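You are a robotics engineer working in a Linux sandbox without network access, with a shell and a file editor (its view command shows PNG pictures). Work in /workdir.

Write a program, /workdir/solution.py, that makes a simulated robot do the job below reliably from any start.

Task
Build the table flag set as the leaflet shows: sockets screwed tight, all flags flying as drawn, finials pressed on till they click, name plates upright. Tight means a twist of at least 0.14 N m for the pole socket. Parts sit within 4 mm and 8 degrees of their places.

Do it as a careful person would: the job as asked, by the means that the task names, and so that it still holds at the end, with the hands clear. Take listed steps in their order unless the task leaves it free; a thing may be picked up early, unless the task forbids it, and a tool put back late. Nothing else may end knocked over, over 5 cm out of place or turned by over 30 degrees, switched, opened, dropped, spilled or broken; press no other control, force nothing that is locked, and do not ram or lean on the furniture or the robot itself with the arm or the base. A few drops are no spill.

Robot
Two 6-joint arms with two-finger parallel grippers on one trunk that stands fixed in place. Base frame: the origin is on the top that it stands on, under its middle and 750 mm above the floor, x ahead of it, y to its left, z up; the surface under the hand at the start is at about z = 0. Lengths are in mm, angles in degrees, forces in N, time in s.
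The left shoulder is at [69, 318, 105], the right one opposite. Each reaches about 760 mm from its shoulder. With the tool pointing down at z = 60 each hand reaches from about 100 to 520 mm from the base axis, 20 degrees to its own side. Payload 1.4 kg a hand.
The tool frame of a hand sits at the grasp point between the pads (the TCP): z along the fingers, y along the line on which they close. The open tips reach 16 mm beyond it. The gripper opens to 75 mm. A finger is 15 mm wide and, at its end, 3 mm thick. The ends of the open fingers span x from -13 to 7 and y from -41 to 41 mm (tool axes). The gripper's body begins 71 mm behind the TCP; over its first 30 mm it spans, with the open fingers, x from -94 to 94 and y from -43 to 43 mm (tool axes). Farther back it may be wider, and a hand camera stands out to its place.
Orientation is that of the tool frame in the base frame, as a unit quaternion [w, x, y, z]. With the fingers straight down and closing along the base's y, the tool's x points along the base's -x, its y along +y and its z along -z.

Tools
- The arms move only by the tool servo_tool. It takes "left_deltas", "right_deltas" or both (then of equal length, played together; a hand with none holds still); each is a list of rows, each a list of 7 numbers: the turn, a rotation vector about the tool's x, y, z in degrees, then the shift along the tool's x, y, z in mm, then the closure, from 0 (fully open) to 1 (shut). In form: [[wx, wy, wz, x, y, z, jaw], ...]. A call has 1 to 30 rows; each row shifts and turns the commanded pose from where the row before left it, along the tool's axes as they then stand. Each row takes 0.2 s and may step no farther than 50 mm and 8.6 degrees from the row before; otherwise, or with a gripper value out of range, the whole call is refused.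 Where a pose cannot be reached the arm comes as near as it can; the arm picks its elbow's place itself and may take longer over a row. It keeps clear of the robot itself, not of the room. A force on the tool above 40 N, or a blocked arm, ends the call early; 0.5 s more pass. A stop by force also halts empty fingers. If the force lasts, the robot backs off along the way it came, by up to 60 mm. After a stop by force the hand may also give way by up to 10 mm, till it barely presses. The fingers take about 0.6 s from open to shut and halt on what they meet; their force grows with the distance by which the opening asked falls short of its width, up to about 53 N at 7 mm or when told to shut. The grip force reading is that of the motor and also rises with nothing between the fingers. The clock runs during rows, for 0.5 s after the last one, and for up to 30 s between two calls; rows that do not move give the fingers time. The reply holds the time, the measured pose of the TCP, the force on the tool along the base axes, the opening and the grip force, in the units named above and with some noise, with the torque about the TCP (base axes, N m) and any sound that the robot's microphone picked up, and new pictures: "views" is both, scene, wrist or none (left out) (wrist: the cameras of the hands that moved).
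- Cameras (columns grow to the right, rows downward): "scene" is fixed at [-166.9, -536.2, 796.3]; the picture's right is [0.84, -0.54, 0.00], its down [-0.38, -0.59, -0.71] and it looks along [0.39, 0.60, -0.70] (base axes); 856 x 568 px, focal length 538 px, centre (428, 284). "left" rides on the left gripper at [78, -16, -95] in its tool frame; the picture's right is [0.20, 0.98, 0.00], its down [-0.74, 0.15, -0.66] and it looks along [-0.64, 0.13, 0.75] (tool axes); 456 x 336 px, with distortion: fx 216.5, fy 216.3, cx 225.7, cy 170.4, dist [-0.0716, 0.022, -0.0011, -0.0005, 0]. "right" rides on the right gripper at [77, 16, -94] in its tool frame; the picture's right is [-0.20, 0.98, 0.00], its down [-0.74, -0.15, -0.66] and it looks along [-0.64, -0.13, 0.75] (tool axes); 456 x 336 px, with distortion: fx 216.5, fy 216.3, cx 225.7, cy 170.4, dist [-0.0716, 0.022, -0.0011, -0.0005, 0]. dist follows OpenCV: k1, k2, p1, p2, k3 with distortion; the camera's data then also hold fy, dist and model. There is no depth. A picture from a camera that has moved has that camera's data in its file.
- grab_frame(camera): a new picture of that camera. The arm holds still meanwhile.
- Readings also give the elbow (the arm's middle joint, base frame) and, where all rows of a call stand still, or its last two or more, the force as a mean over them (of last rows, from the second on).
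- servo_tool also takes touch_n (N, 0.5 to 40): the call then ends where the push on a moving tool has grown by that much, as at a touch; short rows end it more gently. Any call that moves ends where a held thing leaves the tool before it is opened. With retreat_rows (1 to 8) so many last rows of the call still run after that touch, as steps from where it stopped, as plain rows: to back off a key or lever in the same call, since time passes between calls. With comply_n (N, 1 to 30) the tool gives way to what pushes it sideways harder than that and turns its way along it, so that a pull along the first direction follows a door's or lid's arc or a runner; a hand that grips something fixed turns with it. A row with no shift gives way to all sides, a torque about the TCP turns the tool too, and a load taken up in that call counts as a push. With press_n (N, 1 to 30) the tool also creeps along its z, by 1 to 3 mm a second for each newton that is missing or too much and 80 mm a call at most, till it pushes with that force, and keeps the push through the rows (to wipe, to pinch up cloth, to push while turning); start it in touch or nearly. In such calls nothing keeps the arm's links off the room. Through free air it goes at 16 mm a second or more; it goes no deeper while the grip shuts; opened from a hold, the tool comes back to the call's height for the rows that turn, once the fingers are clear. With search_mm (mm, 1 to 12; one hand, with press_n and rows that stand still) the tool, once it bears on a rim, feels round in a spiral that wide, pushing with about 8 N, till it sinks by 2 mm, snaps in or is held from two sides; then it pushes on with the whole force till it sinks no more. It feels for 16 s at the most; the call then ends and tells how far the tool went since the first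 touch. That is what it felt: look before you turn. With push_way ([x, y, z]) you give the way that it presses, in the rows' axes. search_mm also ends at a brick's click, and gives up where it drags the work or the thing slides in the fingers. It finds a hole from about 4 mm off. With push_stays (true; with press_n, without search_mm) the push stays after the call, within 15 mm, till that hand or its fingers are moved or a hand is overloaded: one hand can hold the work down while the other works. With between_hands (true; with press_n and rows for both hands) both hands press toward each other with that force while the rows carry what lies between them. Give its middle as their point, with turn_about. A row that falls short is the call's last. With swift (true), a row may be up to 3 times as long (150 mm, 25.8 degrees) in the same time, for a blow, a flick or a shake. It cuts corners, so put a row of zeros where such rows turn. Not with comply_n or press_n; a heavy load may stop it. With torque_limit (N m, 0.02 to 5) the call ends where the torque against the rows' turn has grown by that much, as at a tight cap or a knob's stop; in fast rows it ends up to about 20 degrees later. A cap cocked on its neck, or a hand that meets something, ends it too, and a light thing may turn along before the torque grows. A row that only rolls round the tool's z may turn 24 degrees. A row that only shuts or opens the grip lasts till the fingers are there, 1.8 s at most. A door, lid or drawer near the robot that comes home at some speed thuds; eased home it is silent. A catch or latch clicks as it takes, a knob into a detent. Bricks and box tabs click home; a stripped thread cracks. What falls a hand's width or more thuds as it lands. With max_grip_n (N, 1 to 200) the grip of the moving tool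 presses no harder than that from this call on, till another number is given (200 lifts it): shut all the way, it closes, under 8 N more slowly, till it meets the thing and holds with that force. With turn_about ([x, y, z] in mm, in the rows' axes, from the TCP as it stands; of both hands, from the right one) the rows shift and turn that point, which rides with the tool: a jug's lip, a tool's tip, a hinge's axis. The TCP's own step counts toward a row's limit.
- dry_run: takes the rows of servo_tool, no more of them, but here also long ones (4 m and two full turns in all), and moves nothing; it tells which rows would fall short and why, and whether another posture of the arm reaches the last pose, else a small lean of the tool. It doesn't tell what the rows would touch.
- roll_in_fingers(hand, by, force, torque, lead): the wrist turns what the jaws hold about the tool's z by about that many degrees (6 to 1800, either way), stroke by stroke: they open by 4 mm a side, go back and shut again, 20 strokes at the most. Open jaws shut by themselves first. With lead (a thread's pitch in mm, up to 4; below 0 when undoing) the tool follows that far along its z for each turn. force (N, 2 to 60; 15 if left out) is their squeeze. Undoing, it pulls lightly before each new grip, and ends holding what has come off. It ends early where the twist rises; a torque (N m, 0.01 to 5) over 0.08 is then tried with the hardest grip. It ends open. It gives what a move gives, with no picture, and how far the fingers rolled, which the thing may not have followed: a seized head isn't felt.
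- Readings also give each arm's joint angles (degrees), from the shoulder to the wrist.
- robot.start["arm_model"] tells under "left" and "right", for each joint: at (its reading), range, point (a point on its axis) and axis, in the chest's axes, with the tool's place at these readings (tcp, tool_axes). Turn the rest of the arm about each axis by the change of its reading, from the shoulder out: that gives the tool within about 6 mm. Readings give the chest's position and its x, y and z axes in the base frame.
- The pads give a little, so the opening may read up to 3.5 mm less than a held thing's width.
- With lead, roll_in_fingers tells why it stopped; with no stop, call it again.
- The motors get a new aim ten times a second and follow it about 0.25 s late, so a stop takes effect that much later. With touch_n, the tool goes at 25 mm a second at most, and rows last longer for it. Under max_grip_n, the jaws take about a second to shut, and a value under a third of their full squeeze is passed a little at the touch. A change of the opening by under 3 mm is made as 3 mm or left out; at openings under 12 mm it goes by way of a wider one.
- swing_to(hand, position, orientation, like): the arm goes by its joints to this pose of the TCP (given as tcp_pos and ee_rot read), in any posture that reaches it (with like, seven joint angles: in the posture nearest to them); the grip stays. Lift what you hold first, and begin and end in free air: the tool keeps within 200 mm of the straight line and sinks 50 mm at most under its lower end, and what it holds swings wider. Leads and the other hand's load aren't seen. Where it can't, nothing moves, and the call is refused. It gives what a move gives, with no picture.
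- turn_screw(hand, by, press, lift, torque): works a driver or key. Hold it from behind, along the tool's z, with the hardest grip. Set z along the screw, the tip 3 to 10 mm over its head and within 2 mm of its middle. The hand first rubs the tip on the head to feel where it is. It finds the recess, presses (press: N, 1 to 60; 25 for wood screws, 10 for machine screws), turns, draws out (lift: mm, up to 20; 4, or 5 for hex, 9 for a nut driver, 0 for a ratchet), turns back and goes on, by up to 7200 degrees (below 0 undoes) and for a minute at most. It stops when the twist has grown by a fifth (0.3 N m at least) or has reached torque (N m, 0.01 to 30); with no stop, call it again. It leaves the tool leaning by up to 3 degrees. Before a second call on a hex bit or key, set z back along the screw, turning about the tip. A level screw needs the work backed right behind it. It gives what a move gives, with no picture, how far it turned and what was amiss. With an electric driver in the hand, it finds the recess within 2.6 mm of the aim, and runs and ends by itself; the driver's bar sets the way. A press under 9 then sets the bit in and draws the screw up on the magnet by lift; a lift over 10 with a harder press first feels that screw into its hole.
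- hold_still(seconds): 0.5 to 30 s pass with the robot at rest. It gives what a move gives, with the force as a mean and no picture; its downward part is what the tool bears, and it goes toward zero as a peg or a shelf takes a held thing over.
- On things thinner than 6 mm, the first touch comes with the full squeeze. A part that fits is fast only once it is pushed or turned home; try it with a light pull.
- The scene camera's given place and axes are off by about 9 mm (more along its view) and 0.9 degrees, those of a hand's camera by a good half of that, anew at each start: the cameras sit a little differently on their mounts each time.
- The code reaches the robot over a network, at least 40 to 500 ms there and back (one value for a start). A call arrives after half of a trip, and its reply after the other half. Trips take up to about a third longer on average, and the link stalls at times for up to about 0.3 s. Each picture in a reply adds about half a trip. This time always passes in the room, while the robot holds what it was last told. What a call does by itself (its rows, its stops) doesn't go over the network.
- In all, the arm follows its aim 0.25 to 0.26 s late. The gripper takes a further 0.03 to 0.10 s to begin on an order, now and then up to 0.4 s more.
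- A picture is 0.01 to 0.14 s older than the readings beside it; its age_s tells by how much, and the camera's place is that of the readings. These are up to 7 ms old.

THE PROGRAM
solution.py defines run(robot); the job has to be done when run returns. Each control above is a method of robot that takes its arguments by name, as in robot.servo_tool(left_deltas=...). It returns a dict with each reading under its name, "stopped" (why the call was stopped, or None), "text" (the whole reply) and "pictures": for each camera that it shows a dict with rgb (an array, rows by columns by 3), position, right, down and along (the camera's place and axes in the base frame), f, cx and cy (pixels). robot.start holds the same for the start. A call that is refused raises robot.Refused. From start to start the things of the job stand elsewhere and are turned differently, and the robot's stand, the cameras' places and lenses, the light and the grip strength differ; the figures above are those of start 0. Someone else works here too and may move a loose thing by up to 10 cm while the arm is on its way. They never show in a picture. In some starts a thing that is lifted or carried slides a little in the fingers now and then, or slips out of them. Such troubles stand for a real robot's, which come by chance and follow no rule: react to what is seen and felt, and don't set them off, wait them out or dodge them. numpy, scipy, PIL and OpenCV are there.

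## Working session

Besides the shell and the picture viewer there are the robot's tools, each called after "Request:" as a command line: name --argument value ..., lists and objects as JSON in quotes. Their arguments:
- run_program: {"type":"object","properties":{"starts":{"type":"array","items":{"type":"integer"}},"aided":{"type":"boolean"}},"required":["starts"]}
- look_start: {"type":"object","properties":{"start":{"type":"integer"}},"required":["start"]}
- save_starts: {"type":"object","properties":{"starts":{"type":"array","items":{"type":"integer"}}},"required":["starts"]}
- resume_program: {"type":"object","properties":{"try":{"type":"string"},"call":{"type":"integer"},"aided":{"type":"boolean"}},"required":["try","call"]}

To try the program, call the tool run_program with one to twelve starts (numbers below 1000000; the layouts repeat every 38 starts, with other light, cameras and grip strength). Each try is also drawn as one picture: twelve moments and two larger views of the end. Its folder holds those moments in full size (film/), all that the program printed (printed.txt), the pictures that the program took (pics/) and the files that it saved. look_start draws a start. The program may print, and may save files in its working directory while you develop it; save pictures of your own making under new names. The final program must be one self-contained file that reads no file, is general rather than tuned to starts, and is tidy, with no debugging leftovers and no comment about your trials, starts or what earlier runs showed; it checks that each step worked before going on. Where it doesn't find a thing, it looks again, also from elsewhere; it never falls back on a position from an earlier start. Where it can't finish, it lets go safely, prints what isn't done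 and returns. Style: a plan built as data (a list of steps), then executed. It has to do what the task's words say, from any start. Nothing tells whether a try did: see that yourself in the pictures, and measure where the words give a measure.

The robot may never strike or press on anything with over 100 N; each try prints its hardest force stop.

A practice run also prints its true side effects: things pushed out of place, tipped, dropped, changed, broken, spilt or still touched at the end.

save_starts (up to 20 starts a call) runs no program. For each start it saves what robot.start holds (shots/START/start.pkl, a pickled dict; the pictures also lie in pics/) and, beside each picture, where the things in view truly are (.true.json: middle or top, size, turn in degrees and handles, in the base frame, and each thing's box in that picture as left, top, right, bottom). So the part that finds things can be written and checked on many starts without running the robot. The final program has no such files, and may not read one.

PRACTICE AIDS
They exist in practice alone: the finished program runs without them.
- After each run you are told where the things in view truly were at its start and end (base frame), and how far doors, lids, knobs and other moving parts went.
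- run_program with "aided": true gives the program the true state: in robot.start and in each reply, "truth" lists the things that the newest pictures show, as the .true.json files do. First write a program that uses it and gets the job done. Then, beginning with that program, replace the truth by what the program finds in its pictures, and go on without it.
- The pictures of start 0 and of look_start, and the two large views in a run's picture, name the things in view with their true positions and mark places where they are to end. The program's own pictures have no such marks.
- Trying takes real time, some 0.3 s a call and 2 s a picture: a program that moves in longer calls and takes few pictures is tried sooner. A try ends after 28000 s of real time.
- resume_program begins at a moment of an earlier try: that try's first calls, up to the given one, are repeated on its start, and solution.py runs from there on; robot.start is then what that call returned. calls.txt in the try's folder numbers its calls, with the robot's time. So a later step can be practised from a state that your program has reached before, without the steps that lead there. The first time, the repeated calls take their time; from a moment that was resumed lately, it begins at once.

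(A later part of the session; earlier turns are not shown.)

Request:
run_program --starts '[140,141,142,143,144,145,146,147,148,149,150,151]' --aided false

```text
start 140: the program ran to its end; ended at 2629 s after 1235 calls; force stops 0; side effects: none; picture: runs/056_start140/film.png
truly, at the start (base frame, mm): flag set base middle [299.0, 36.0, 17.0], turned -175.0 degrees; flag pole middle [288.0, 415.0, 87.0], turned -90.0 degrees; chinese table flag middle [231.0, -155.0, 9.0], turned -162.0 degrees; flag pole middle [348.0, 415.0, 87.0], turned -90.0 degrees; office flag middle [287.0, -227.0, 12.0], turned -148.0 degrees; flag pole middle [408.0, 415.0, 87.0], turned -90.0 degrees; german table flag middle [348.0, -202.0, 37.0], turned -90.0 degrees; china name plate middle [348.0, -335.0, 25.0], turned 0.0 degrees; germany name plate middle [348.0, -300.0, 25.0], turned 0.0 degrees; pole socket middle [403.0, 322.0, 20.0], turned -150.0 degrees; finial middle [273.0, 266.0, 16.0], turned 140.0 degrees; pole socket middle [363.0, 362.0, 20.0], turned 79.0 degrees; finial middle [352.0, 469.0, 8.0], turned 102.0 degrees; pole socket middle [341.0, 258.0, 20.0], turned 159.0 degrees; finial middle [501.0, 351.0, 8.0], turned -170.0 degrees; flag board middle [348.0, -245.0, 21.0], turned -90.0 degrees
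truly, at the end (base frame, mm): flag set base middle [299.0, 36.0, 17.0], turned -175.0 degrees; flag pole middle [432.0, 31.0, 115.0], turned 78.0 degrees; chinese table flag middle [390.0, 25.0, 146.0], turned -172.0 degrees; flag pole middle [223.0, 11.0, 115.0], turned 85.0 degrees; office flag middle [285.0, 16.0, 146.0], turned -174.0 degrees; flag pole middle [327.0, 21.0, 115.0], turned 67.0 degrees; german table flag middle [180.0, 6.0, 146.0], turned -173.0 degrees; china name plate middle [390.0, 75.0, 39.0], turned 5.0 degrees; germany name plate middle [186.0, 56.0, 39.0], turned -175.0 degrees; pole socket middle [330.0, 21.0, 41.0], turned 101.0 degrees; finial middle [429.0, 30.0, 199.0], turned -174.0 degrees; pole socket middle [226.0, 11.0, 41.0], turned -2.0 degrees; finial middle [219.0, 11.0, 199.0], turned -24.0 degrees; pole socket middle [435.0, 31.0, 41.0], turned 96.0 degrees; finial middle [324.0, 20.0, 199.0], turned 153.0 degrees; pole board middle [346.0, 345.0, 18.0], turned -89.0 degrees
arms calibrated on 459 points, 0.35 pixels off
screw the Germany socket tight: it found no way there; nothing moved
the German flag has slid in the fingers (0.47)
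fly the China flag: the Chinese flag is not between the fingers
the finial is not where it was
the China plate has slid in the fingers (0.55)
the China plate has slid in the fingers (0.39)
the flag set is built

start 141: the program ran to its end; ended at 2988 s after 1422 calls; force stops 1, the hardest at 40 N; side effects: none; picture: runs/056_start141/film.png
truly, at the start (base frame, mm): flag set base middle [321.0, 54.0, 17.0], turned -164.0 degrees; flag pole middle [295.0, 365.0, 87.0], turned -98.0 degrees; chinese table flag middle [378.0, -152.0, 8.0], turned -87.0 degrees; flag pole middle [355.0, 356.0, 87.0], turned -98.0 degrees; office flag middle [419.0, -311.0, 12.0], turned -72.0 degrees; flag pole middle [414.0, 347.0, 87.0], turned -98.0 degrees; german table flag middle [348.0, -252.0, 37.0], turned -90.0 degrees; china name plate middle [348.0, -385.0, 25.0], turned 0.0 degrees; germany name plate middle [348.0, -350.0, 25.0], turned 0.0 degrees; pole socket middle [413.0, 272.0, 20.0], turned 30.0 degrees; finial middle [273.0, 266.0, 16.0], turned 98.0 degrees; pole socket middle [459.0, 218.0, 12.0], turned 11.0 degrees; finial middle [257.0, 329.0, 16.0], turned 65.0 degrees; pole socket middle [308.0, 324.0, 22.0], turned -4.0 degrees; finial middle [271.0, 188.0, 16.0], turned -12.0 degrees; flag board middle [348.0, -295.0, 21.0], turned -90.0 degrees
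truly, at the end (base frame, mm): flag set base middle [321.0, 54.0, 17.0], turned -164.0 degrees; flag pole middle [352.0, 45.0, 115.0], turned -163.0 degrees; chinese table flag middle [411.0, 62.0, 146.0], turned -166.0 degrees; flag pole middle [251.0, 16.0, 115.0], turned 72.0 degrees; office flag middle [311.0, 33.0, 146.0], turned -163.0 degrees; flag pole middle [453.0, 73.0, 115.0], turned 88.0 degrees; german table flag middle [209.0, 6.0, 146.0], turned -166.0 degrees; china name plate middle [403.0, 109.0, 39.0], turned 16.0 degrees; germany name plate middle [207.0, 53.0, 39.0], turned 16.0 degrees; pole socket middle [455.0, 74.0, 41.0], turned 23.0 degrees; finial middle [450.0, 71.0, 199.0], turned -163.0 degrees; pole socket middle [253.0, 17.0, 41.0], turned 82.0 degrees; finial middle [348.0, 44.0, 199.0], turned 76.0 degrees; pole socket middle [354.0, 45.0, 41.0], turned 143.0 degrees; finial middle [248.0, 16.0, 199.0], turned 151.0 degrees; flag board middle [347.0, -295.0, 21.0], turned -90.0 degrees
arms calibrated on 357 points, 0.36 pixels off
no camera gets to see the place
no camera gets to see the place
no camera gets to see the place
screw the China socket tight: the socket doesn't find its seat
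no camera gets to see the place
the China plate is not where it was
stand the Germany plate in its slot: the right arm was stopped: stopped in row 1 (right hand): the force on the tool passed its limit at 40 N (the readings are from after the stop); the commanded pose is now the measured one
the flag set is built

start 142: the program ran to its end; ended at 2840 s after 1258 calls; force stops 0; side effects: none; picture: runs/056_start142/film.png
truly, at the start (base frame, mm): flag set base middle [318.0, 0.0, 17.0], turned -90.0 degrees; flag pole middle [288.0, 365.0, 87.0], turned -90.0 degrees; chinese table flag middle [411.0, -174.0, 10.0], turned 28.0 degrees; flag pole middle [348.0, 365.0, 87.0], turned -90.0 degrees; office flag middle [269.0, -229.0, 37.0], turned -87.0 degrees; flag pole middle [408.0, 365.0, 87.0], turned -90.0 degrees; german table flag middle [349.0, -252.0, 37.0], turned -91.0 degrees; china name plate middle [348.0, -385.0, 25.0], turned -1.0 degrees; germany name plate middle [348.0, -350.0, 25.0], turned 0.0 degrees; pole socket middle [226.0, 218.0, 12.0], turned -139.0 degrees; finial middle [268.0, 323.0, 16.0], turned 129.0 degrees; pole socket middle [247.0, 416.0, 16.0], turned 139.0 degrees; finial middle [309.0, 293.0, 16.0], turned 151.0 degrees; pole socket middle [395.0, 325.0, 22.0], turned 67.0 degrees; finial middle [472.0, 245.0, 8.0], turned 132.0 degrees; flag board middle [349.0, -296.0, 21.0], turned -91.0 degrees
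truly, at the end (base frame, mm): flag set base middle [317.0, 0.0, 17.0], turned -90.0 degrees; flag pole middle [337.0, 133.0, 115.0], turned -36.0 degrees; chinese table flag middle [337.0, 90.0, 146.0], turned -91.0 degrees; flag pole middle [336.0, 27.0, 115.0], turned -30.0 degrees; office flag middle [337.0, -15.0, 146.0], turned -89.0 degrees; flag pole middle [335.0, -77.0, 115.0], turned -161.0 degrees; german table flag middle [336.0, -120.0, 146.0], turned -90.0 degrees; china name plate middle [288.0, 95.0, 39.0], turned 90.0 degrees; germany name plate middle [288.0, -110.0, 39.0], turned 90.0 degrees; pole socket middle [335.0, -75.0, 41.0], turned -6.0 degrees; finial middle [339.0, 130.0, 199.0], turned 132.0 degrees; pole socket middle [336.0, 135.0, 41.0], turned 67.0 degrees; finial middle [336.0, -81.0, 199.0], turned 163.0 degrees; pole socket middle [335.0, 30.0, 41.0], turned -98.0 degrees; finial middle [337.0, 24.0, 199.0], turned 11.0 degrees; pole board middle [346.0, 293.0, 18.0], turned -89.0 degrees
arms calibrated on 353 points, 0.34 pixels off
the socket has slid in the fingers (0.56)
screw the Germany socket tight: the right arm was stopped: stopped in row 5 (right hand): the held thing left the tool; the commanded pose is now the measured one
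back off: the socket is not between the fingers
no camera gets to see the place
the office flag is not where it was
press on the office finial: the finial doesn't click
the finial has slid in the fingers (0.73)
the flag set is built

start 143: the simulator could not run this start; take another

start 144: the program ran to its end; ended at 3755 s after 1675 calls; force stops 0; side effects: none; picture: runs/056_start144/film.png
truly, at the start (base frame, mm): flag set base middle [290.0, 116.0, 17.0], turned 1.0 degrees; flag pole middle [288.0, 415.0, 87.0], turned -90.0 degrees; chinese table flag middle [337.0, -215.0, 37.0], turned 67.0 degrees; flag pole middle [348.0, 415.0, 87.0], turned -90.0 degrees; office flag middle [387.0, -216.0, 37.0], turned 79.0 degrees; flag pole middle [408.0, 415.0, 87.0], turned -90.0 degrees; german table flag middle [450.0, -276.0, 13.0], turned -85.0 degrees; china name plate middle [340.0, -333.0, 25.0], turned -4.0 degrees; germany name plate middle [342.0, -298.0, 25.0], turned -4.0 degrees; pole socket middle [273.0, 533.0, 12.0], turned -109.0 degrees; finial middle [229.0, 279.0, 8.0], turned -141.0 degrees; pole socket middle [490.0, 347.0, 12.0], turned 7.0 degrees; finial middle [336.0, 385.0, 16.0], turned 126.0 degrees; pole socket middle [446.0, 291.0, 22.0], turned 94.0 degrees; finial middle [355.0, 246.0, 16.0], turned 13.0 degrees; pole board middle [348.0, 345.0, 18.0], turned -90.0 degrees
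truly, at the end (base frame, mm): flag set base middle [290.0, 115.0, 17.0], turned 1.0 degrees; flag pole middle [367.0, 134.0, 115.0], turned -145.0 degrees; chinese table flag middle [200.0, 130.0, 146.0], turned -1.0 degrees; flag pole middle [157.0, 130.0, 115.0], turned 154.0 degrees; office flag middle [305.0, 134.0, 146.0], turned 1.0 degrees; flag pole middle [262.0, 133.0, 115.0], turned 83.0 degrees; german table flag middle [410.0, 136.0, 146.0], turned 3.0 degrees; china name plate middle [195.0, 83.0, 39.0], turned 1.0 degrees; pole socket middle [364.0, 134.0, 41.0], turned 31.0 degrees; finial middle [265.0, 133.0, 199.0], turned -109.0 degrees; pole socket middle [154.0, 130.0, 41.0], turned -84.0 degrees; finial middle [370.0, 133.0, 199.0], turned 152.0 degrees; pole socket middle [259.0, 132.0, 41.0], turned 0.0 degrees; finial middle [161.0, 130.0, 199.0], turned 152.0 degrees; pole board middle [347.0, 345.0, 18.0], turned -90.0 degrees; flag board middle [347.0, -243.0, 21.0], turned -94.0 degrees
arms calibrated on 362 points, 0.33 pixels off
find the parts: not every office flag is to be seen
find the parts: not every office flag is to be seen
find the parts: not every office flag is to be seen
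find the parts: not every office flag is to be seen
find the parts: not every office flag is to be seen
screw the office socket tight: the left arm was stopped: stopped in row 12 (left hand): the held thing left the tool; the commanded pose is now the measured one
back off: the socket is not between the fingers
the socket is not where it was
screw the Germany socket tight: not every socket is to be seen
the socket is not where it was
the German flag has slid in the fingers (0.46)
fly the Germany flag: the right arm can't reach that far
back off: the right arm can't reach that far
no camera gets to see the place
no camera gets to see the place
the flag set is built

start 145: the program ran to its end; ended at 3019 s after 1206 calls; force stops 0; side effects: none; picture: runs/056_start145/film.png
truly, at the start (base frame, mm): flag set base middle [318.0, 0.0, 17.0], turned -90.0 degrees; flag pole middle [292.0, 371.0, 87.0], turned -90.0 degrees; chinese table flag middle [433.0, -375.0, 10.0], turned 76.0 degrees; flag pole middle [352.0, 371.0, 87.0], turned -90.0 degrees; office flag middle [246.0, -259.0, 9.0], turned -41.0 degrees; flag pole middle [412.0, 371.0, 87.0], turned -90.0 degrees; german table flag middle [343.0, -253.0, 37.0], turned -92.0 degrees; china name plate middle [340.0, -386.0, 25.0], turned -2.0 degrees; germany name plate middle [341.0, -351.0, 25.0], turned -2.0 degrees; pole socket middle [311.0, 301.0, 20.0], turned -6.0 degrees; finial middle [448.0, 345.0, 16.0], turned -32.0 degrees; pole socket middle [324.0, 224.0, 20.0], turned -32.0 degrees; finial middle [405.0, 272.0, 16.0], turned 65.0 degrees; pole socket middle [190.0, 386.0, 12.0], turned -24.0 degrees; finial middle [473.0, 417.0, 8.0], turned -85.0 degrees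; flag board middle [342.0, -296.0, 21.0], turned -92.0 degrees
truly, at the end (base frame, mm): flag set base middle [318.0, 0.0, 17.0], turned -90.0 degrees; flag pole middle [335.0, 132.0, 115.0], turned -27.0 degrees; chinese table flag middle [336.0, 90.0, 146.0], turned -89.0 degrees; flag pole middle [336.0, 28.0, 115.0], turned -161.0 degrees; office flag middle [335.0, -15.0, 146.0], turned -90.0 degrees; flag pole middle [337.0, -77.0, 115.0], turned -166.0 degrees; german table flag middle [338.0, -120.0, 146.0], turned -89.0 degrees; china name plate middle [287.0, 95.0, 39.0], turned 90.0 degrees; pole socket middle [335.0, 135.0, 41.0], turned 175.0 degrees; finial middle [336.0, 129.0, 199.0], turned 105.0 degrees; pole socket middle [336.0, -75.0, 41.0], turned -162.0 degrees; finial middle [335.0, 25.0, 199.0], turned -150.0 degrees; pole socket middle [336.0, 30.0, 41.0], turned 9.0 degrees; finial middle [337.0, -80.0, 199.0], turned -165.0 degrees; pole board middle [351.0, 300.0, 18.0], turned -89.0 degrees; flag board middle [342.0, -295.0, 21.0], turned -91.0 degrees
arms calibrated on 483 points, 0.36 pixels off
the finial is not where it was
the flag set is built

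start 146: the program ran to its end; ended at 2435 s after 1142 calls; force stops 0; side effects: none; picture: runs/056_start146/film.png
truly, at the start (base frame, mm): flag set base middle [278.0, 0.0, 17.0], turned -18.0 degrees; flag pole middle [288.0, 365.0, 87.0], turned -90.0 degrees; chinese table flag middle [461.0, -308.0, 13.0], turned -122.0 degrees; flag pole middle [348.0, 365.0, 87.0], turned -90.0 degrees; office flag middle [197.0, -173.0, 4.0], turned 4.0 degrees; flag pole middle [408.0, 365.0, 87.0], turned -90.0 degrees; german table flag middle [349.0, -254.0, 37.0], turned -90.0 degrees; china name plate middle [349.0, -387.0, 25.0], turned 0.0 degrees; germany name plate middle [349.0, -352.0, 25.0], turned 0.0 degrees; pole socket middle [504.0, 367.0, 12.0], turned -172.0 degrees; finial middle [314.0, 271.0, 16.0], turned 179.0 degrees; pole socket middle [426.0, 221.0, 20.0], turned -1.0 degrees; finial middle [201.0, 401.0, 8.0], turned 38.0 degrees; pole socket middle [266.0, 230.0, 20.0], turned 142.0 degrees; finial middle [472.0, 286.0, 8.0], turned 132.0 degrees; flag board middle [349.0, -297.0, 21.0], turned -90.0 degrees
truly, at the end (base frame, mm): flag set base middle [278.0, -1.0, 17.0], turned -18.0 degrees; flag pole middle [157.0, 57.0, 115.0], turned 83.0 degrees; chinese table flag middle [198.0, 43.0, 146.0], turned -18.0 degrees; flag pole middle [357.0, -8.0, 115.0], turned 90.0 degrees; office flag middle [298.0, 10.0, 146.0], turned -20.0 degrees; flag pole middle [257.0, 24.0, 115.0], turned 66.0 degrees; german table flag middle [397.0, -22.0, 146.0], turned -19.0 degrees; china name plate middle [179.0, 0.0, 39.0], turned 162.0 degrees; pole socket middle [255.0, 25.0, 41.0], turned -63.0 degrees; finial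 middle [161.0, 56.0, 199.0], turned 162.0 degrees; pole socket middle [355.0, -7.0, 41.0], turned -3.0 degrees; finial middle [360.0, -10.0, 199.0], turned -5.0 degrees; pole socket middle [155.0, 57.0, 41.0], turned 79.0 degrees; finial middle [261.0, 24.0, 199.0], turned -152.0 degrees; flag board middle [349.0, -297.0, 21.0], turned -90.0 degrees; pole board middle [347.0, 295.0, 18.0], turned -90.0 degrees
arms calibrated on 461 points, 0.33 pixels off
the German flag has slid in the fingers (0.74)
the Chinese flag has slid in the fingers (0.39)
the Chinese flag has slid in the fingers (0.36)
the flag set is built

start 147: the program ran to its end; ended at 2989 s after 1416 calls; force stops 0; side effects: none; picture: runs/056_start147/film.png
truly, at the start (base frame, mm): flag set base middle [282.0, 36.0, 17.0], turned 15.0 degrees; flag pole middle [288.0, 415.0, 87.0], turned -90.0 degrees; chinese table flag middle [431.0, -302.0, 12.0], turned -97.0 degrees; flag pole middle [348.0, 415.0, 87.0], turned -90.0 degrees; office flag middle [303.0, -202.0, 12.0], turned -142.0 degrees; flag pole middle [408.0, 415.0, 87.0], turned -90.0 degrees; german table flag middle [451.0, -129.0, 9.0], turned 88.0 degrees; china name plate middle [348.0, -335.0, 25.0], turned 0.0 degrees; germany name plate middle [348.0, -300.0, 25.0], turned 0.0 degrees; pole socket middle [367.0, 319.0, 20.0], turned 37.0 degrees; finial middle [429.0, 298.0, 16.0], turned 111.0 degrees; pole socket middle [397.0, 369.0, 22.0], turned 115.0 degrees; finial middle [253.0, 313.0, 16.0], turned 176.0 degrees; pole socket middle [283.0, 484.0, 12.0], turned 110.0 degrees; finial middle [462.0, 416.0, 8.0], turned -3.0 degrees; flag board middle [348.0, -245.0, 21.0], turned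 -90.0 degrees
truly, at the end (base frame, mm): flag set base middle [282.0, 35.0, 17.0], turned 15.0 degrees; flag pole middle [150.0, 18.0, 115.0], turned 173.0 degrees; chinese table flag middle [191.0, 29.0, 146.0], turned 16.0 degrees; flag pole middle [251.0, 46.0, 115.0], turned 52.0 degrees; office flag middle [292.0, 55.0, 146.0], turned 13.0 degrees; flag pole middle [352.0, 73.0, 115.0], turned 82.0 degrees; german table flag middle [394.0, 83.0, 146.0], turned 15.0 degrees; china name plate middle [198.0, -18.0, 39.0], turned -165.0 degrees; germany name plate middle [396.0, 36.0, 39.0], turned 15.0 degrees; pole socket middle [350.0, 72.0, 41.0], turned 50.0 degrees; finial middle [356.0, 73.0, 199.0], turned -56.0 degrees; pole socket middle [248.0, 45.0, 41.0], turned 82.0 degrees; finial middle [153.0, 18.0, 199.0], turned 56.0 degrees; pole socket middle [147.0, 18.0, 41.0], turned 10.0 degrees; finial middle [254.0, 47.0, 199.0], turned 104.0 degrees; pole board middle [356.0, 343.0, 18.0], turned -92.0 degrees
arms calibrated on 408 points, 0.35 pixels off
the finial is not where it was
press on the office finial: the fingers missed the finial and shut to 18 mm
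the finial is not where it was
press on the office finial: the fingers missed the finial and shut to 20 mm
the finial is not where it was
stand the China plate in its slot: the China plate sticks in its flag board
stand the China plate in its slot: the fingers missed the China plate and shut to 39 mm
the China plate has slid in the fingers (0.59)
the flag set is built

start 148: the program ran to its end; ended at 2333 s after 1045 calls; force stops 0; side effects: none; picture: runs/056_start148/film.png
truly, at the start (base frame, mm): flag set base middle [316.0, 24.0, 17.0], turned 12.0 degrees; flag pole middle [288.0, 415.0, 87.0], turned -90.0 degrees; chinese table flag middle [415.0, -273.0, 37.0], turned -4.0 degrees; flag pole middle [348.0, 415.0, 87.0], turned -90.0 degrees; office flag middle [412.0, -106.0, 34.0], turned 55.0 degrees; flag pole middle [408.0, 415.0, 87.0], turned -90.0 degrees; german table flag middle [328.0, -205.0, 37.0], turned -88.0 degrees; china name plate middle [333.0, -338.0, 25.0], turned 2.0 degrees; germany name plate middle [331.0, -303.0, 25.0], turned 2.0 degrees; pole socket middle [491.0, 463.0, 13.0], turned -113.0 degrees; finial middle [385.0, 223.0, 8.0], turned -137.0 degrees; pole socket middle [209.0, 357.0, 12.0], turned 152.0 degrees; finial middle [313.0, 380.0, 16.0], turned 7.0 degrees; pole socket middle [332.0, 314.0, 22.0], turned 59.0 degrees; finial middle [355.0, 257.0, 16.0], turned -27.0 degrees; flag board middle [329.0, -248.0, 21.0], turned -88.0 degrees
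truly, at the end (base frame, mm): flag set base middle [316.0, 25.0, 17.0], turned 11.0 degrees; flag pole middle [182.0, 16.0, 115.0], turned 48.0 degrees; chinese table flag middle [224.0, 25.0, 146.0], turned 12.0 degrees; flag pole middle [388.0, 58.0, 115.0], turned 68.0 degrees; office flag middle [328.0, 44.0, 146.0], turned 10.0 degrees; flag pole middle [286.0, 36.0, 115.0], turned 63.0 degrees; german table flag middle [430.0, 66.0, 146.0], turned 10.0 degrees; china name plate middle [228.0, -23.0, 39.0], turned 11.0 degrees; germany name plate middle [429.0, 17.0, 39.0], turned 11.0 degrees; pole socket middle [386.0, 57.0, 41.0], turned -26.0 degrees; finial middle [289.0, 36.0, 199.0], turned 56.0 degrees; pole socket middle [180.0, 16.0, 41.0], turned -11.0 degrees; finial middle [392.0, 60.0, 199.0], turned 115.0 degrees; pole socket middle [283.0, 37.0, 41.0], turned 138.0 degrees; finial middle [185.0, 17.0, 199.0], turned 56.0 degrees; pole board middle [347.0, 345.0, 18.0], turned -90.0 degrees
arms calibrated on 411 points, 0.34 pixels off
the flag set is built

start 149: the program ran to its end; ended at 2997 s after 1216 calls; force stops 0; side effects: none; picture: runs/056_start149/film.png
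truly, at the start (base frame, mm): flag set base middle [274.0, 27.0, 17.0], turned 28.0 degrees; flag pole middle [288.0, 365.0, 87.0], turned -90.0 degrees; chinese table flag middle [441.0, -197.0, 9.0], turned -74.0 degrees; flag pole middle [348.0, 365.0, 87.0], turned -90.0 degrees; office flag middle [271.0, -271.0, 12.0], turned 87.0 degrees; flag pole middle [408.0, 365.0, 87.0], turned -90.0 degrees; german table flag middle [358.0, -252.0, 37.0], turned -138.0 degrees; china name plate middle [340.0, -378.0, 25.0], turned -2.0 degrees; germany name plate middle [342.0, -343.0, 25.0], turned -2.0 degrees; pole socket middle [264.0, 298.0, 20.0], turned 74.0 degrees; finial middle [440.0, 291.0, 16.0], turned 150.0 degrees; pole socket middle [362.0, 266.0, 20.0], turned 137.0 degrees; finial middle [256.0, 358.0, 16.0], turned 171.0 degrees; pole socket middle [383.0, 210.0, 20.0], turned 90.0 degrees; finial middle [236.0, 393.0, 8.0], turned 81.0 degrees; flag board middle [343.0, -288.0, 21.0], turned -92.0 degrees
truly, at the end (base frame, mm): flag set base middle [274.0, 27.0, 17.0], turned 28.0 degrees; flag pole middle [149.0, -19.0, 115.0], turned 47.0 degrees; chinese table flag middle [188.0, -1.0, 146.0], turned 26.0 degrees; flag pole middle [241.0, 30.0, 115.0], turned 72.0 degrees; office flag middle [279.0, 51.0, 146.0], turned 30.0 degrees; flag pole middle [334.0, 79.0, 115.0], turned 101.0 degrees; german table flag middle [372.0, 98.0, 146.0], turned 27.0 degrees; china name plate middle [205.0, -44.0, 39.0], turned 28.0 degrees; germany name plate middle [385.0, 54.0, 39.0], turned 28.0 degrees; pole socket middle [332.0, 79.0, 41.0], turned 7.0 degrees; finial middle [152.0, -17.0, 199.0], turned 71.0 degrees; pole socket middle [239.0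, 29.0, 41.0], turned 141.0 degrees; finial middle [244.0, 32.0, 199.0], turned 149.0 degrees; pole socket middle [147.0, -21.0, 41.0], turned 176.0 degrees; finial middle [338.0, 79.0, 199.0], turned -165.0 degrees; pole board middle [346.0, 296.0, 18.0], turned -89.0 degrees
arms calibrated on 439 points, 0.33 pixels off
the German flag has slid in the fingers (0.73)
the flag set is built

start 150: the program ran to its end; ended at 3768 s after 1554 calls; force stops 0; side effects: none; picture: runs/056_start150/film.png
truly, at the start (base frame, mm): flag set base middle [259.0, 25.0, 17.0], turned -10.0 degrees; flag pole middle [238.0, 365.0, 87.0], turned -90.0 degrees; chinese table flag middle [352.0, -257.0, 16.0], turned 139.0 degrees; flag pole middle [298.0, 365.0, 87.0], turned -90.0 degrees; office flag middle [277.0, -309.0, 15.0], turned -8.0 degrees; flag pole middle [358.0, 365.0, 87.0], turned -90.0 degrees; german table flag middle [279.0, -267.0, 16.0], turned 164.0 degrees; china name plate middle [283.0, -385.0, 25.0], turned -8.0 degrees; germany name plate middle [288.0, -350.0, 25.0], turned -8.0 degrees; pole socket middle [379.0, 233.0, 20.0], turned 132.0 degrees; finial middle [258.0, 333.0, 16.0], turned 179.0 degrees; pole socket middle [191.0, 415.0, 12.0], turned 94.0 degrees; finial middle [206.0, 206.0, 16.0], turned 119.0 degrees; pole socket middle [406.0, 353.0, 16.0], turned -12.0 degrees; finial middle [179.0, 325.0, 8.0], turned 175.0 degrees; pole board middle [298.0, 295.0, 18.0], turned -90.0 degrees
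truly, at the end (base frame, mm): flag set base middle [259.0, 25.0, 17.0], turned -9.0 degrees; flag pole middle [235.0, 47.0, 115.0], turned 86.0 degrees; chinese table flag middle [173.0, 58.0, 146.0], turned -9.0 degrees; flag pole middle [131.0, 65.0, 115.0], turned 78.0 degrees; office flag middle [277.0, 40.0, 146.0], turned -9.0 degrees; flag pole middle [338.0, 30.0, 115.0], turned 82.0 degrees; german table flag middle [381.0, 23.0, 146.0], turned -10.0 degrees; china name plate middle [161.0, 11.0, 39.0], turned 170.0 degrees; germany name plate middle [362.0, -23.0, 39.0], turned -9.0 degrees; pole socket middle [129.0, 65.0, 41.0], turned -34.0 degrees; finial middle [238.0, 46.0, 199.0], turned -174.0 degrees; pole socket middle [232.0, 48.0, 41.0], turned 38.0 degrees; finial middle [342.0, 30.0, 199.0], turned -55.0 degrees; pole socket middle [336.0, 30.0, 41.0], turned 176.0 degrees; finial middle [134.0, 65.0, 199.0], turned 66.0 degrees; flag board middle [296.0, -295.0, 21.0], turned -98.0 degrees
arms calibrated on 561 points, 0.34 pixels off
the German flag has slid in the fingers (0.62)
no camera gets to see the place
no camera gets to see the place
screw the office socket tight: the left arm was stopped: the pose is out of its reach
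back off: the left arm was stopped: the pose is out of its reach
the Chinese flag has slid in the fingers (0.26)
the flag set is built

start 151: the program ran to its end; ended at 2635 s after 1135 calls; force stops 0; side effects: none; picture: runs/056_start151/film.png
truly, at the start (base frame, mm): flag set base middle [318.0, 0.0, 17.0], turned -90.0 degrees; flag pole middle [288.0, 365.0, 87.0], turned -90.0 degrees; chinese table flag middle [452.0, -119.0, 4.0], turned -110.0 degrees; flag pole middle [348.0, 365.0, 87.0], turned -90.0 degrees; office flag middle [288.0, -252.0, 37.0], turned -90.0 degrees; flag pole middle [408.0, 365.0, 87.0], turned -90.0 degrees; german table flag middle [348.0, -252.0, 37.0], turned -90.0 degrees; china name plate middle [348.0, -385.0, 25.0], turned 0.0 degrees; germany name plate middle [348.0, -350.0, 25.0], turned 0.0 degrees; pole socket middle [245.0, 407.0, 16.0], turned 95.0 degrees; finial middle [456.0, 170.0, 8.0], turned -19.0 degrees; pole socket middle [265.0, 240.0, 22.0], turned 23.0 degrees; finial middle [393.0, 170.0, 8.0], turned -99.0 degrees; pole socket middle [275.0, 304.0, 22.0], turned 49.0 degrees; finial middle [417.0, 265.0, 16.0], turned 21.0 degrees; pole board middle [348.0, 295.0, 18.0], turned -90.0 degrees
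truly, at the end (base frame, mm): flag set base middle [318.0, 0.0, 17.0], turned -90.0 degrees; flag pole middle [337.0, 133.0, 115.0], turned -25.0 degrees; chinese table flag middle [340.0, 90.0, 146.0], turned -86.0 degrees; flag pole middle [336.0, -77.0, 115.0], turned -155.0 degrees; office flag middle [334.0, -15.0, 146.0], turned -93.0 degrees; flag pole middle [336.0, 28.0, 115.0], turned -155.0 degrees; german table flag middle [338.0, -120.0, 146.0], turned -88.0 degrees; china name plate middle [288.0, 95.0, 39.0], turned 90.0 degrees; germany name plate middle [288.0, -110.0, 39.0], turned 90.0 degrees; pole socket middle [336.0, 30.0, 41.0], turned 170.0 degrees; finial middle [338.0, 129.0, 199.0], turned 118.0 degrees; pole socket middle [336.0, 135.0, 41.0], turned 159.0 degrees; finial middle [336.0, -81.0, 199.0], turned -104.0 degrees; pole socket middle [336.0, -75.0, 41.0], turned 171.0 degrees; finial middle [336.0, 24.0, 199.0], turned 74.0 degrees; pole board middle [348.0, 296.0, 18.0], turned -90.0 degrees
arms calibrated on 581 points, 0.33 pixels off
no camera gets to see the place
the finial is not where it was
press on the China finial: no way is found to move the finial
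press on the office finial: no way is found to move the finial
press on the Germany finial: no way is found to move the finial
the flag set is built
```

View /workdir/runs/056_start144/film.png

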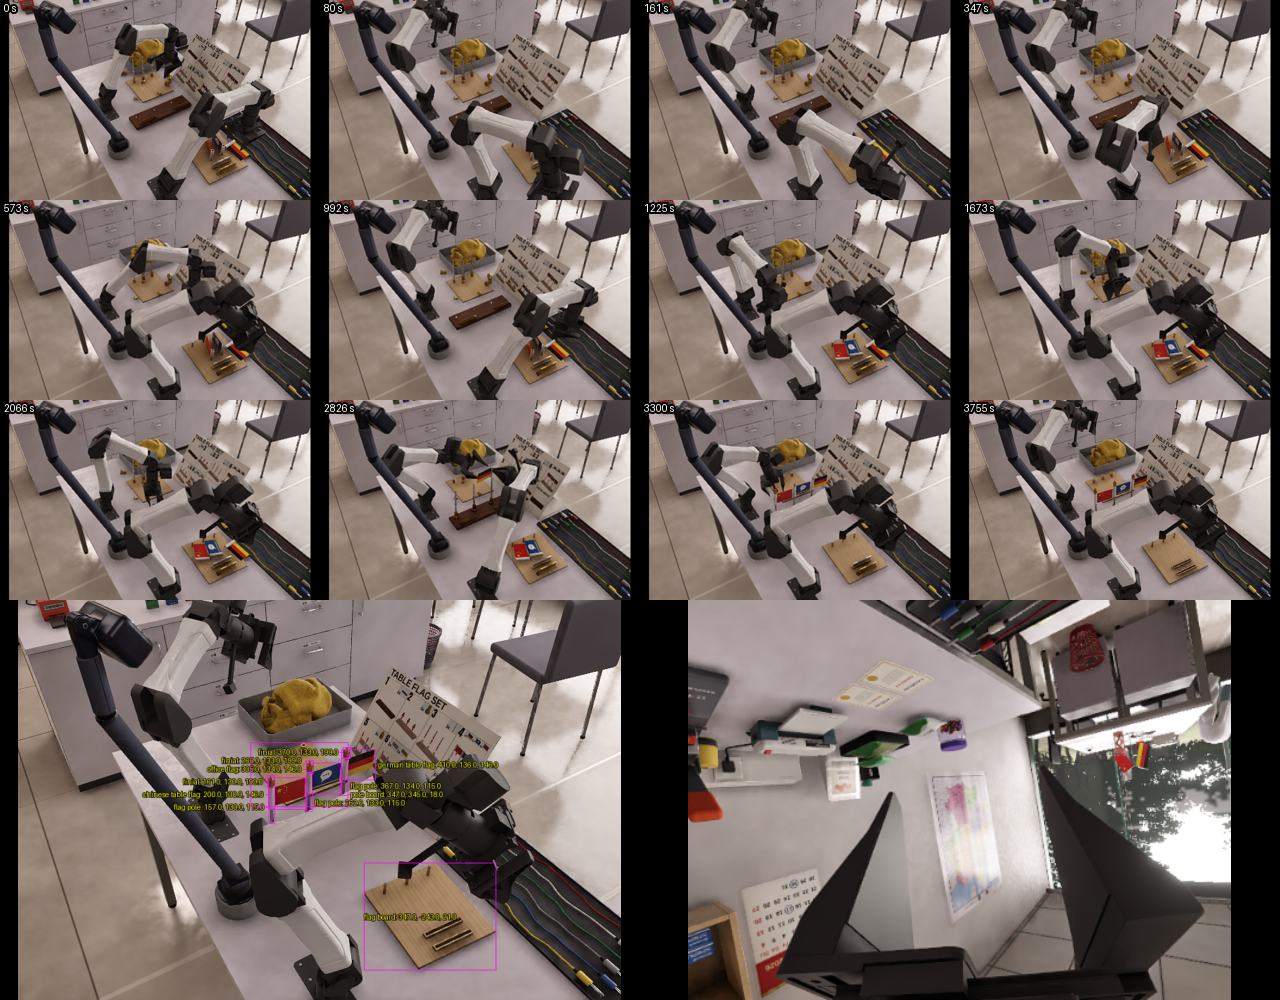

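```bash
cd /workdir; cat show.py; for s in 144 145 146; do ls runs/056_start$s runs/056_start$s/film; ls runs/056_start$s/pics | grep png | tail -12; tail -5 runs/056_start$s/calls.txt | cut -c1-200; done; cat verify.py | head -40
```

```text
import sys,cv2
from mont import mont
# show.py out cols scale files...
out,cols,sc=sys.argv[1],int(sys.argv[2]),float(sys.argv[3])
ims=[]
for f in sys.argv[4:]:
    i=cv2.imread(f)
    if i.shape[1]==456: i=cv2.rotate(i,cv2.ROTATE_180)
    i=cv2.resize(i,None,fx=sc,fy=sc,interpolation=cv2.INTER_CUBIC if sc>1 else cv2.INTER_AREA)
    cv2.putText(i,f.split('/')[-1][:-4],(5,18),0,.6,(0,255,255),1); ims.append(i)
cv2.imwrite(out,mont(ims,cols))
runs/056_start144:
calls.txt
film
film.png
pics
printed.txt
solution.py

runs/056_start144/film:
00_0s.png
01_80s.png
02_161s.png
03_347s.png
04_573s.png
05_992s.png
06_1225s.png
07_1673s.png
08_2066s.png
09_2826s.png
10_3300s.png
11_3755s.png
929_left.png
936_left.png
940_left.png
952_left.png
957_right.png
962_left.png
969_left.png
972_left.png
981_left.png
986_right.png
991_left.png
998_left.png
1671 3744.7 s dry_run
1672 3749.4 s servo_tool
1673 3750.2 s servo_tool
1674 3750.4 s dry_run
1675 3755.2 s servo_tool
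runs/056_start145:
calls.txt
film
film.png
pics
printed.txt
solution.py

runs/056_start145/film:
00_0s.png
01_47s.png
02_128s.png
03_245s.png
04_392s.png
05_764s.png
06_949s.png
07_1314s.png
08_1620s.png
09_2000s.png
10_2727s.png
11_3019s.png
933_left.png
936_left.png
939_left.png
943_left.png
950_left.png
954_left.png
964_left.png
968_left.png
971_left.png
978_left.png
982_left.png
986_right.png
1202 3007.9 s dry_run
1203 3012.2 s servo_tool
1204 3013.2 s servo_tool
1205 3014.1 s dry_run
1206 3018.6 s servo_tool
runs/056_start146:
calls.txt
film
film.png
pics
printed.txt
solution.py

runs/056_start146/film:
00_0s.png
01_56s.png
02_111s.png
03_207s.png
04_351s.png
05_548s.png
06_852s.png
07_1059s.png
08_1307s.png
09_1614s.png
10_1984s.png
11_2435s.png
922_left.png
926_left.png
933_left.png
937_left.png
940_right.png
964_left.png
967_left.png
970_left.png
976_left.png
980_left.png
983_right.png
987_right.png
1138 2425.5 s dry_run
1139 2429.6 s servo_tool
1140 2430.4 s servo_tool
1141 2430.7 s dry_run
1142 2434.8 s servo_tool
# verify.py RUN : the last known truth of each part against its place (aided runs)
import sys,glob,pickle,numpy as np
STUDS=((-135,18),(-30,18),(75,18)); SLOTS=((-95,-30),(110,-30))
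w=lambda a:(a+180)%360-180
for d in sorted(glob.glob(f'/workdir/runs/{sys.argv[1]}*')):
    try: L=pickle.load(open(d+'/log.pkl','rb'))['calls']
    except Exception: continue
    last={}; base=None
    for n,k,r in L:
        for t in r.get('truth') or []:
            if t['name']=='flag set base': base=t
        if not base: continue
        a=np.radians(base['yaw']); R=np.array([[np.cos(a),np.sin(a)],[-np.sin(a),np.cos(a)]])
        for t in r.get('truth') or []:
            if 'yaw' not in t: continue
            p=R@(np.array(t['centre'][:2])-base['centre'][:2]); nm=t['name']
            if nm in('flag pole','pole socket','finial'):
                k=int(np.argmin([np.hypot(*(p-s)) for s in STUDS])); e=p-STUDS[k]
                if np.hypot(*e)<15 and t['centre'][2]>30: last[nm[-6:].strip(),k]=(e,t['centre'][2],t['tilt'],None)
            elif nm.endswith(' flag'):
                k='cog'.index(nm[0]); last['flag',k]=(p-STUDS[k]-(45,0),t['centre'][2],t['tilt'],w(t['yaw']-base['yaw']))
            elif 'name plate' in nm:
                k='cg'.index(nm[0]); last['plate',k]=(p-SLOTS[k],t['centre'][2],t['tilt'],w(2*(t['yaw']-base['yaw']))/2)
    Z={'socket':41,'g pole':115,'flag':146,'finial':199,'plate':39}; bad=[]
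    for nm,z in Z.items():
        for k in range(2 if nm=='plate' else 3):
            if (nm,k) not in last: bad.append(f'{nm}{k} missing'); continue
            e,h,tilt,yaw=last[nm,k]
            if abs(h-z)>1 or tilt>(0 if nm in('socket','plate') else 5) or abs(yaw or 0)>5 or np.hypot(*e)>(8 if nm in('finial','flag') else 5): bad.append(f'{nm}{k} {e.round()} z{h:.0f} tilt{tilt} yaw{yaw}')
    print(d.split('/')[-1],'flags',[int(last['flag',k][3]) for k in range(3) if ('flag',k) in last],'OK' if not bad else bad[:5])
```

```bash
cd /workdir && for s in 144 145 146; do f=$(ls runs/056_start$s/pics/*.png | awk -F/ '{split($NF,a,"_"); print a[1], $0}' | sort -n | tail -6 | cut -d' ' -f2); python show.py v/end$s.png 3 1.3 $f; echo $f; done
```

```text
runs/056_start144/pics/1725_left.png runs/056_start144/pics/1731_right.png runs/056_start144/pics/1734_right.png runs/056_start144/pics/1739_left.png runs/056_start144/pics/1743_left.png runs/056_start144/pics/1748_right.png
runs/056_start145/pics/1253_right.png runs/056_start145/pics/1258_left.png runs/056_start145/pics/1262_left.png runs/056_start145/pics/1268_right.png runs/056_start145/pics/1271_right.png runs/056_start145/pics/1277_left.png
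runs/056_start146/pics/1186_right.png runs/056_start146/pics/1191_left.png runs/056_start146/pics/1194_left.png runs/056_start146/pics/1199_right.png runs/056_start146/pics/1202_right.png runs/056_start146/pics/1207_left.png
```

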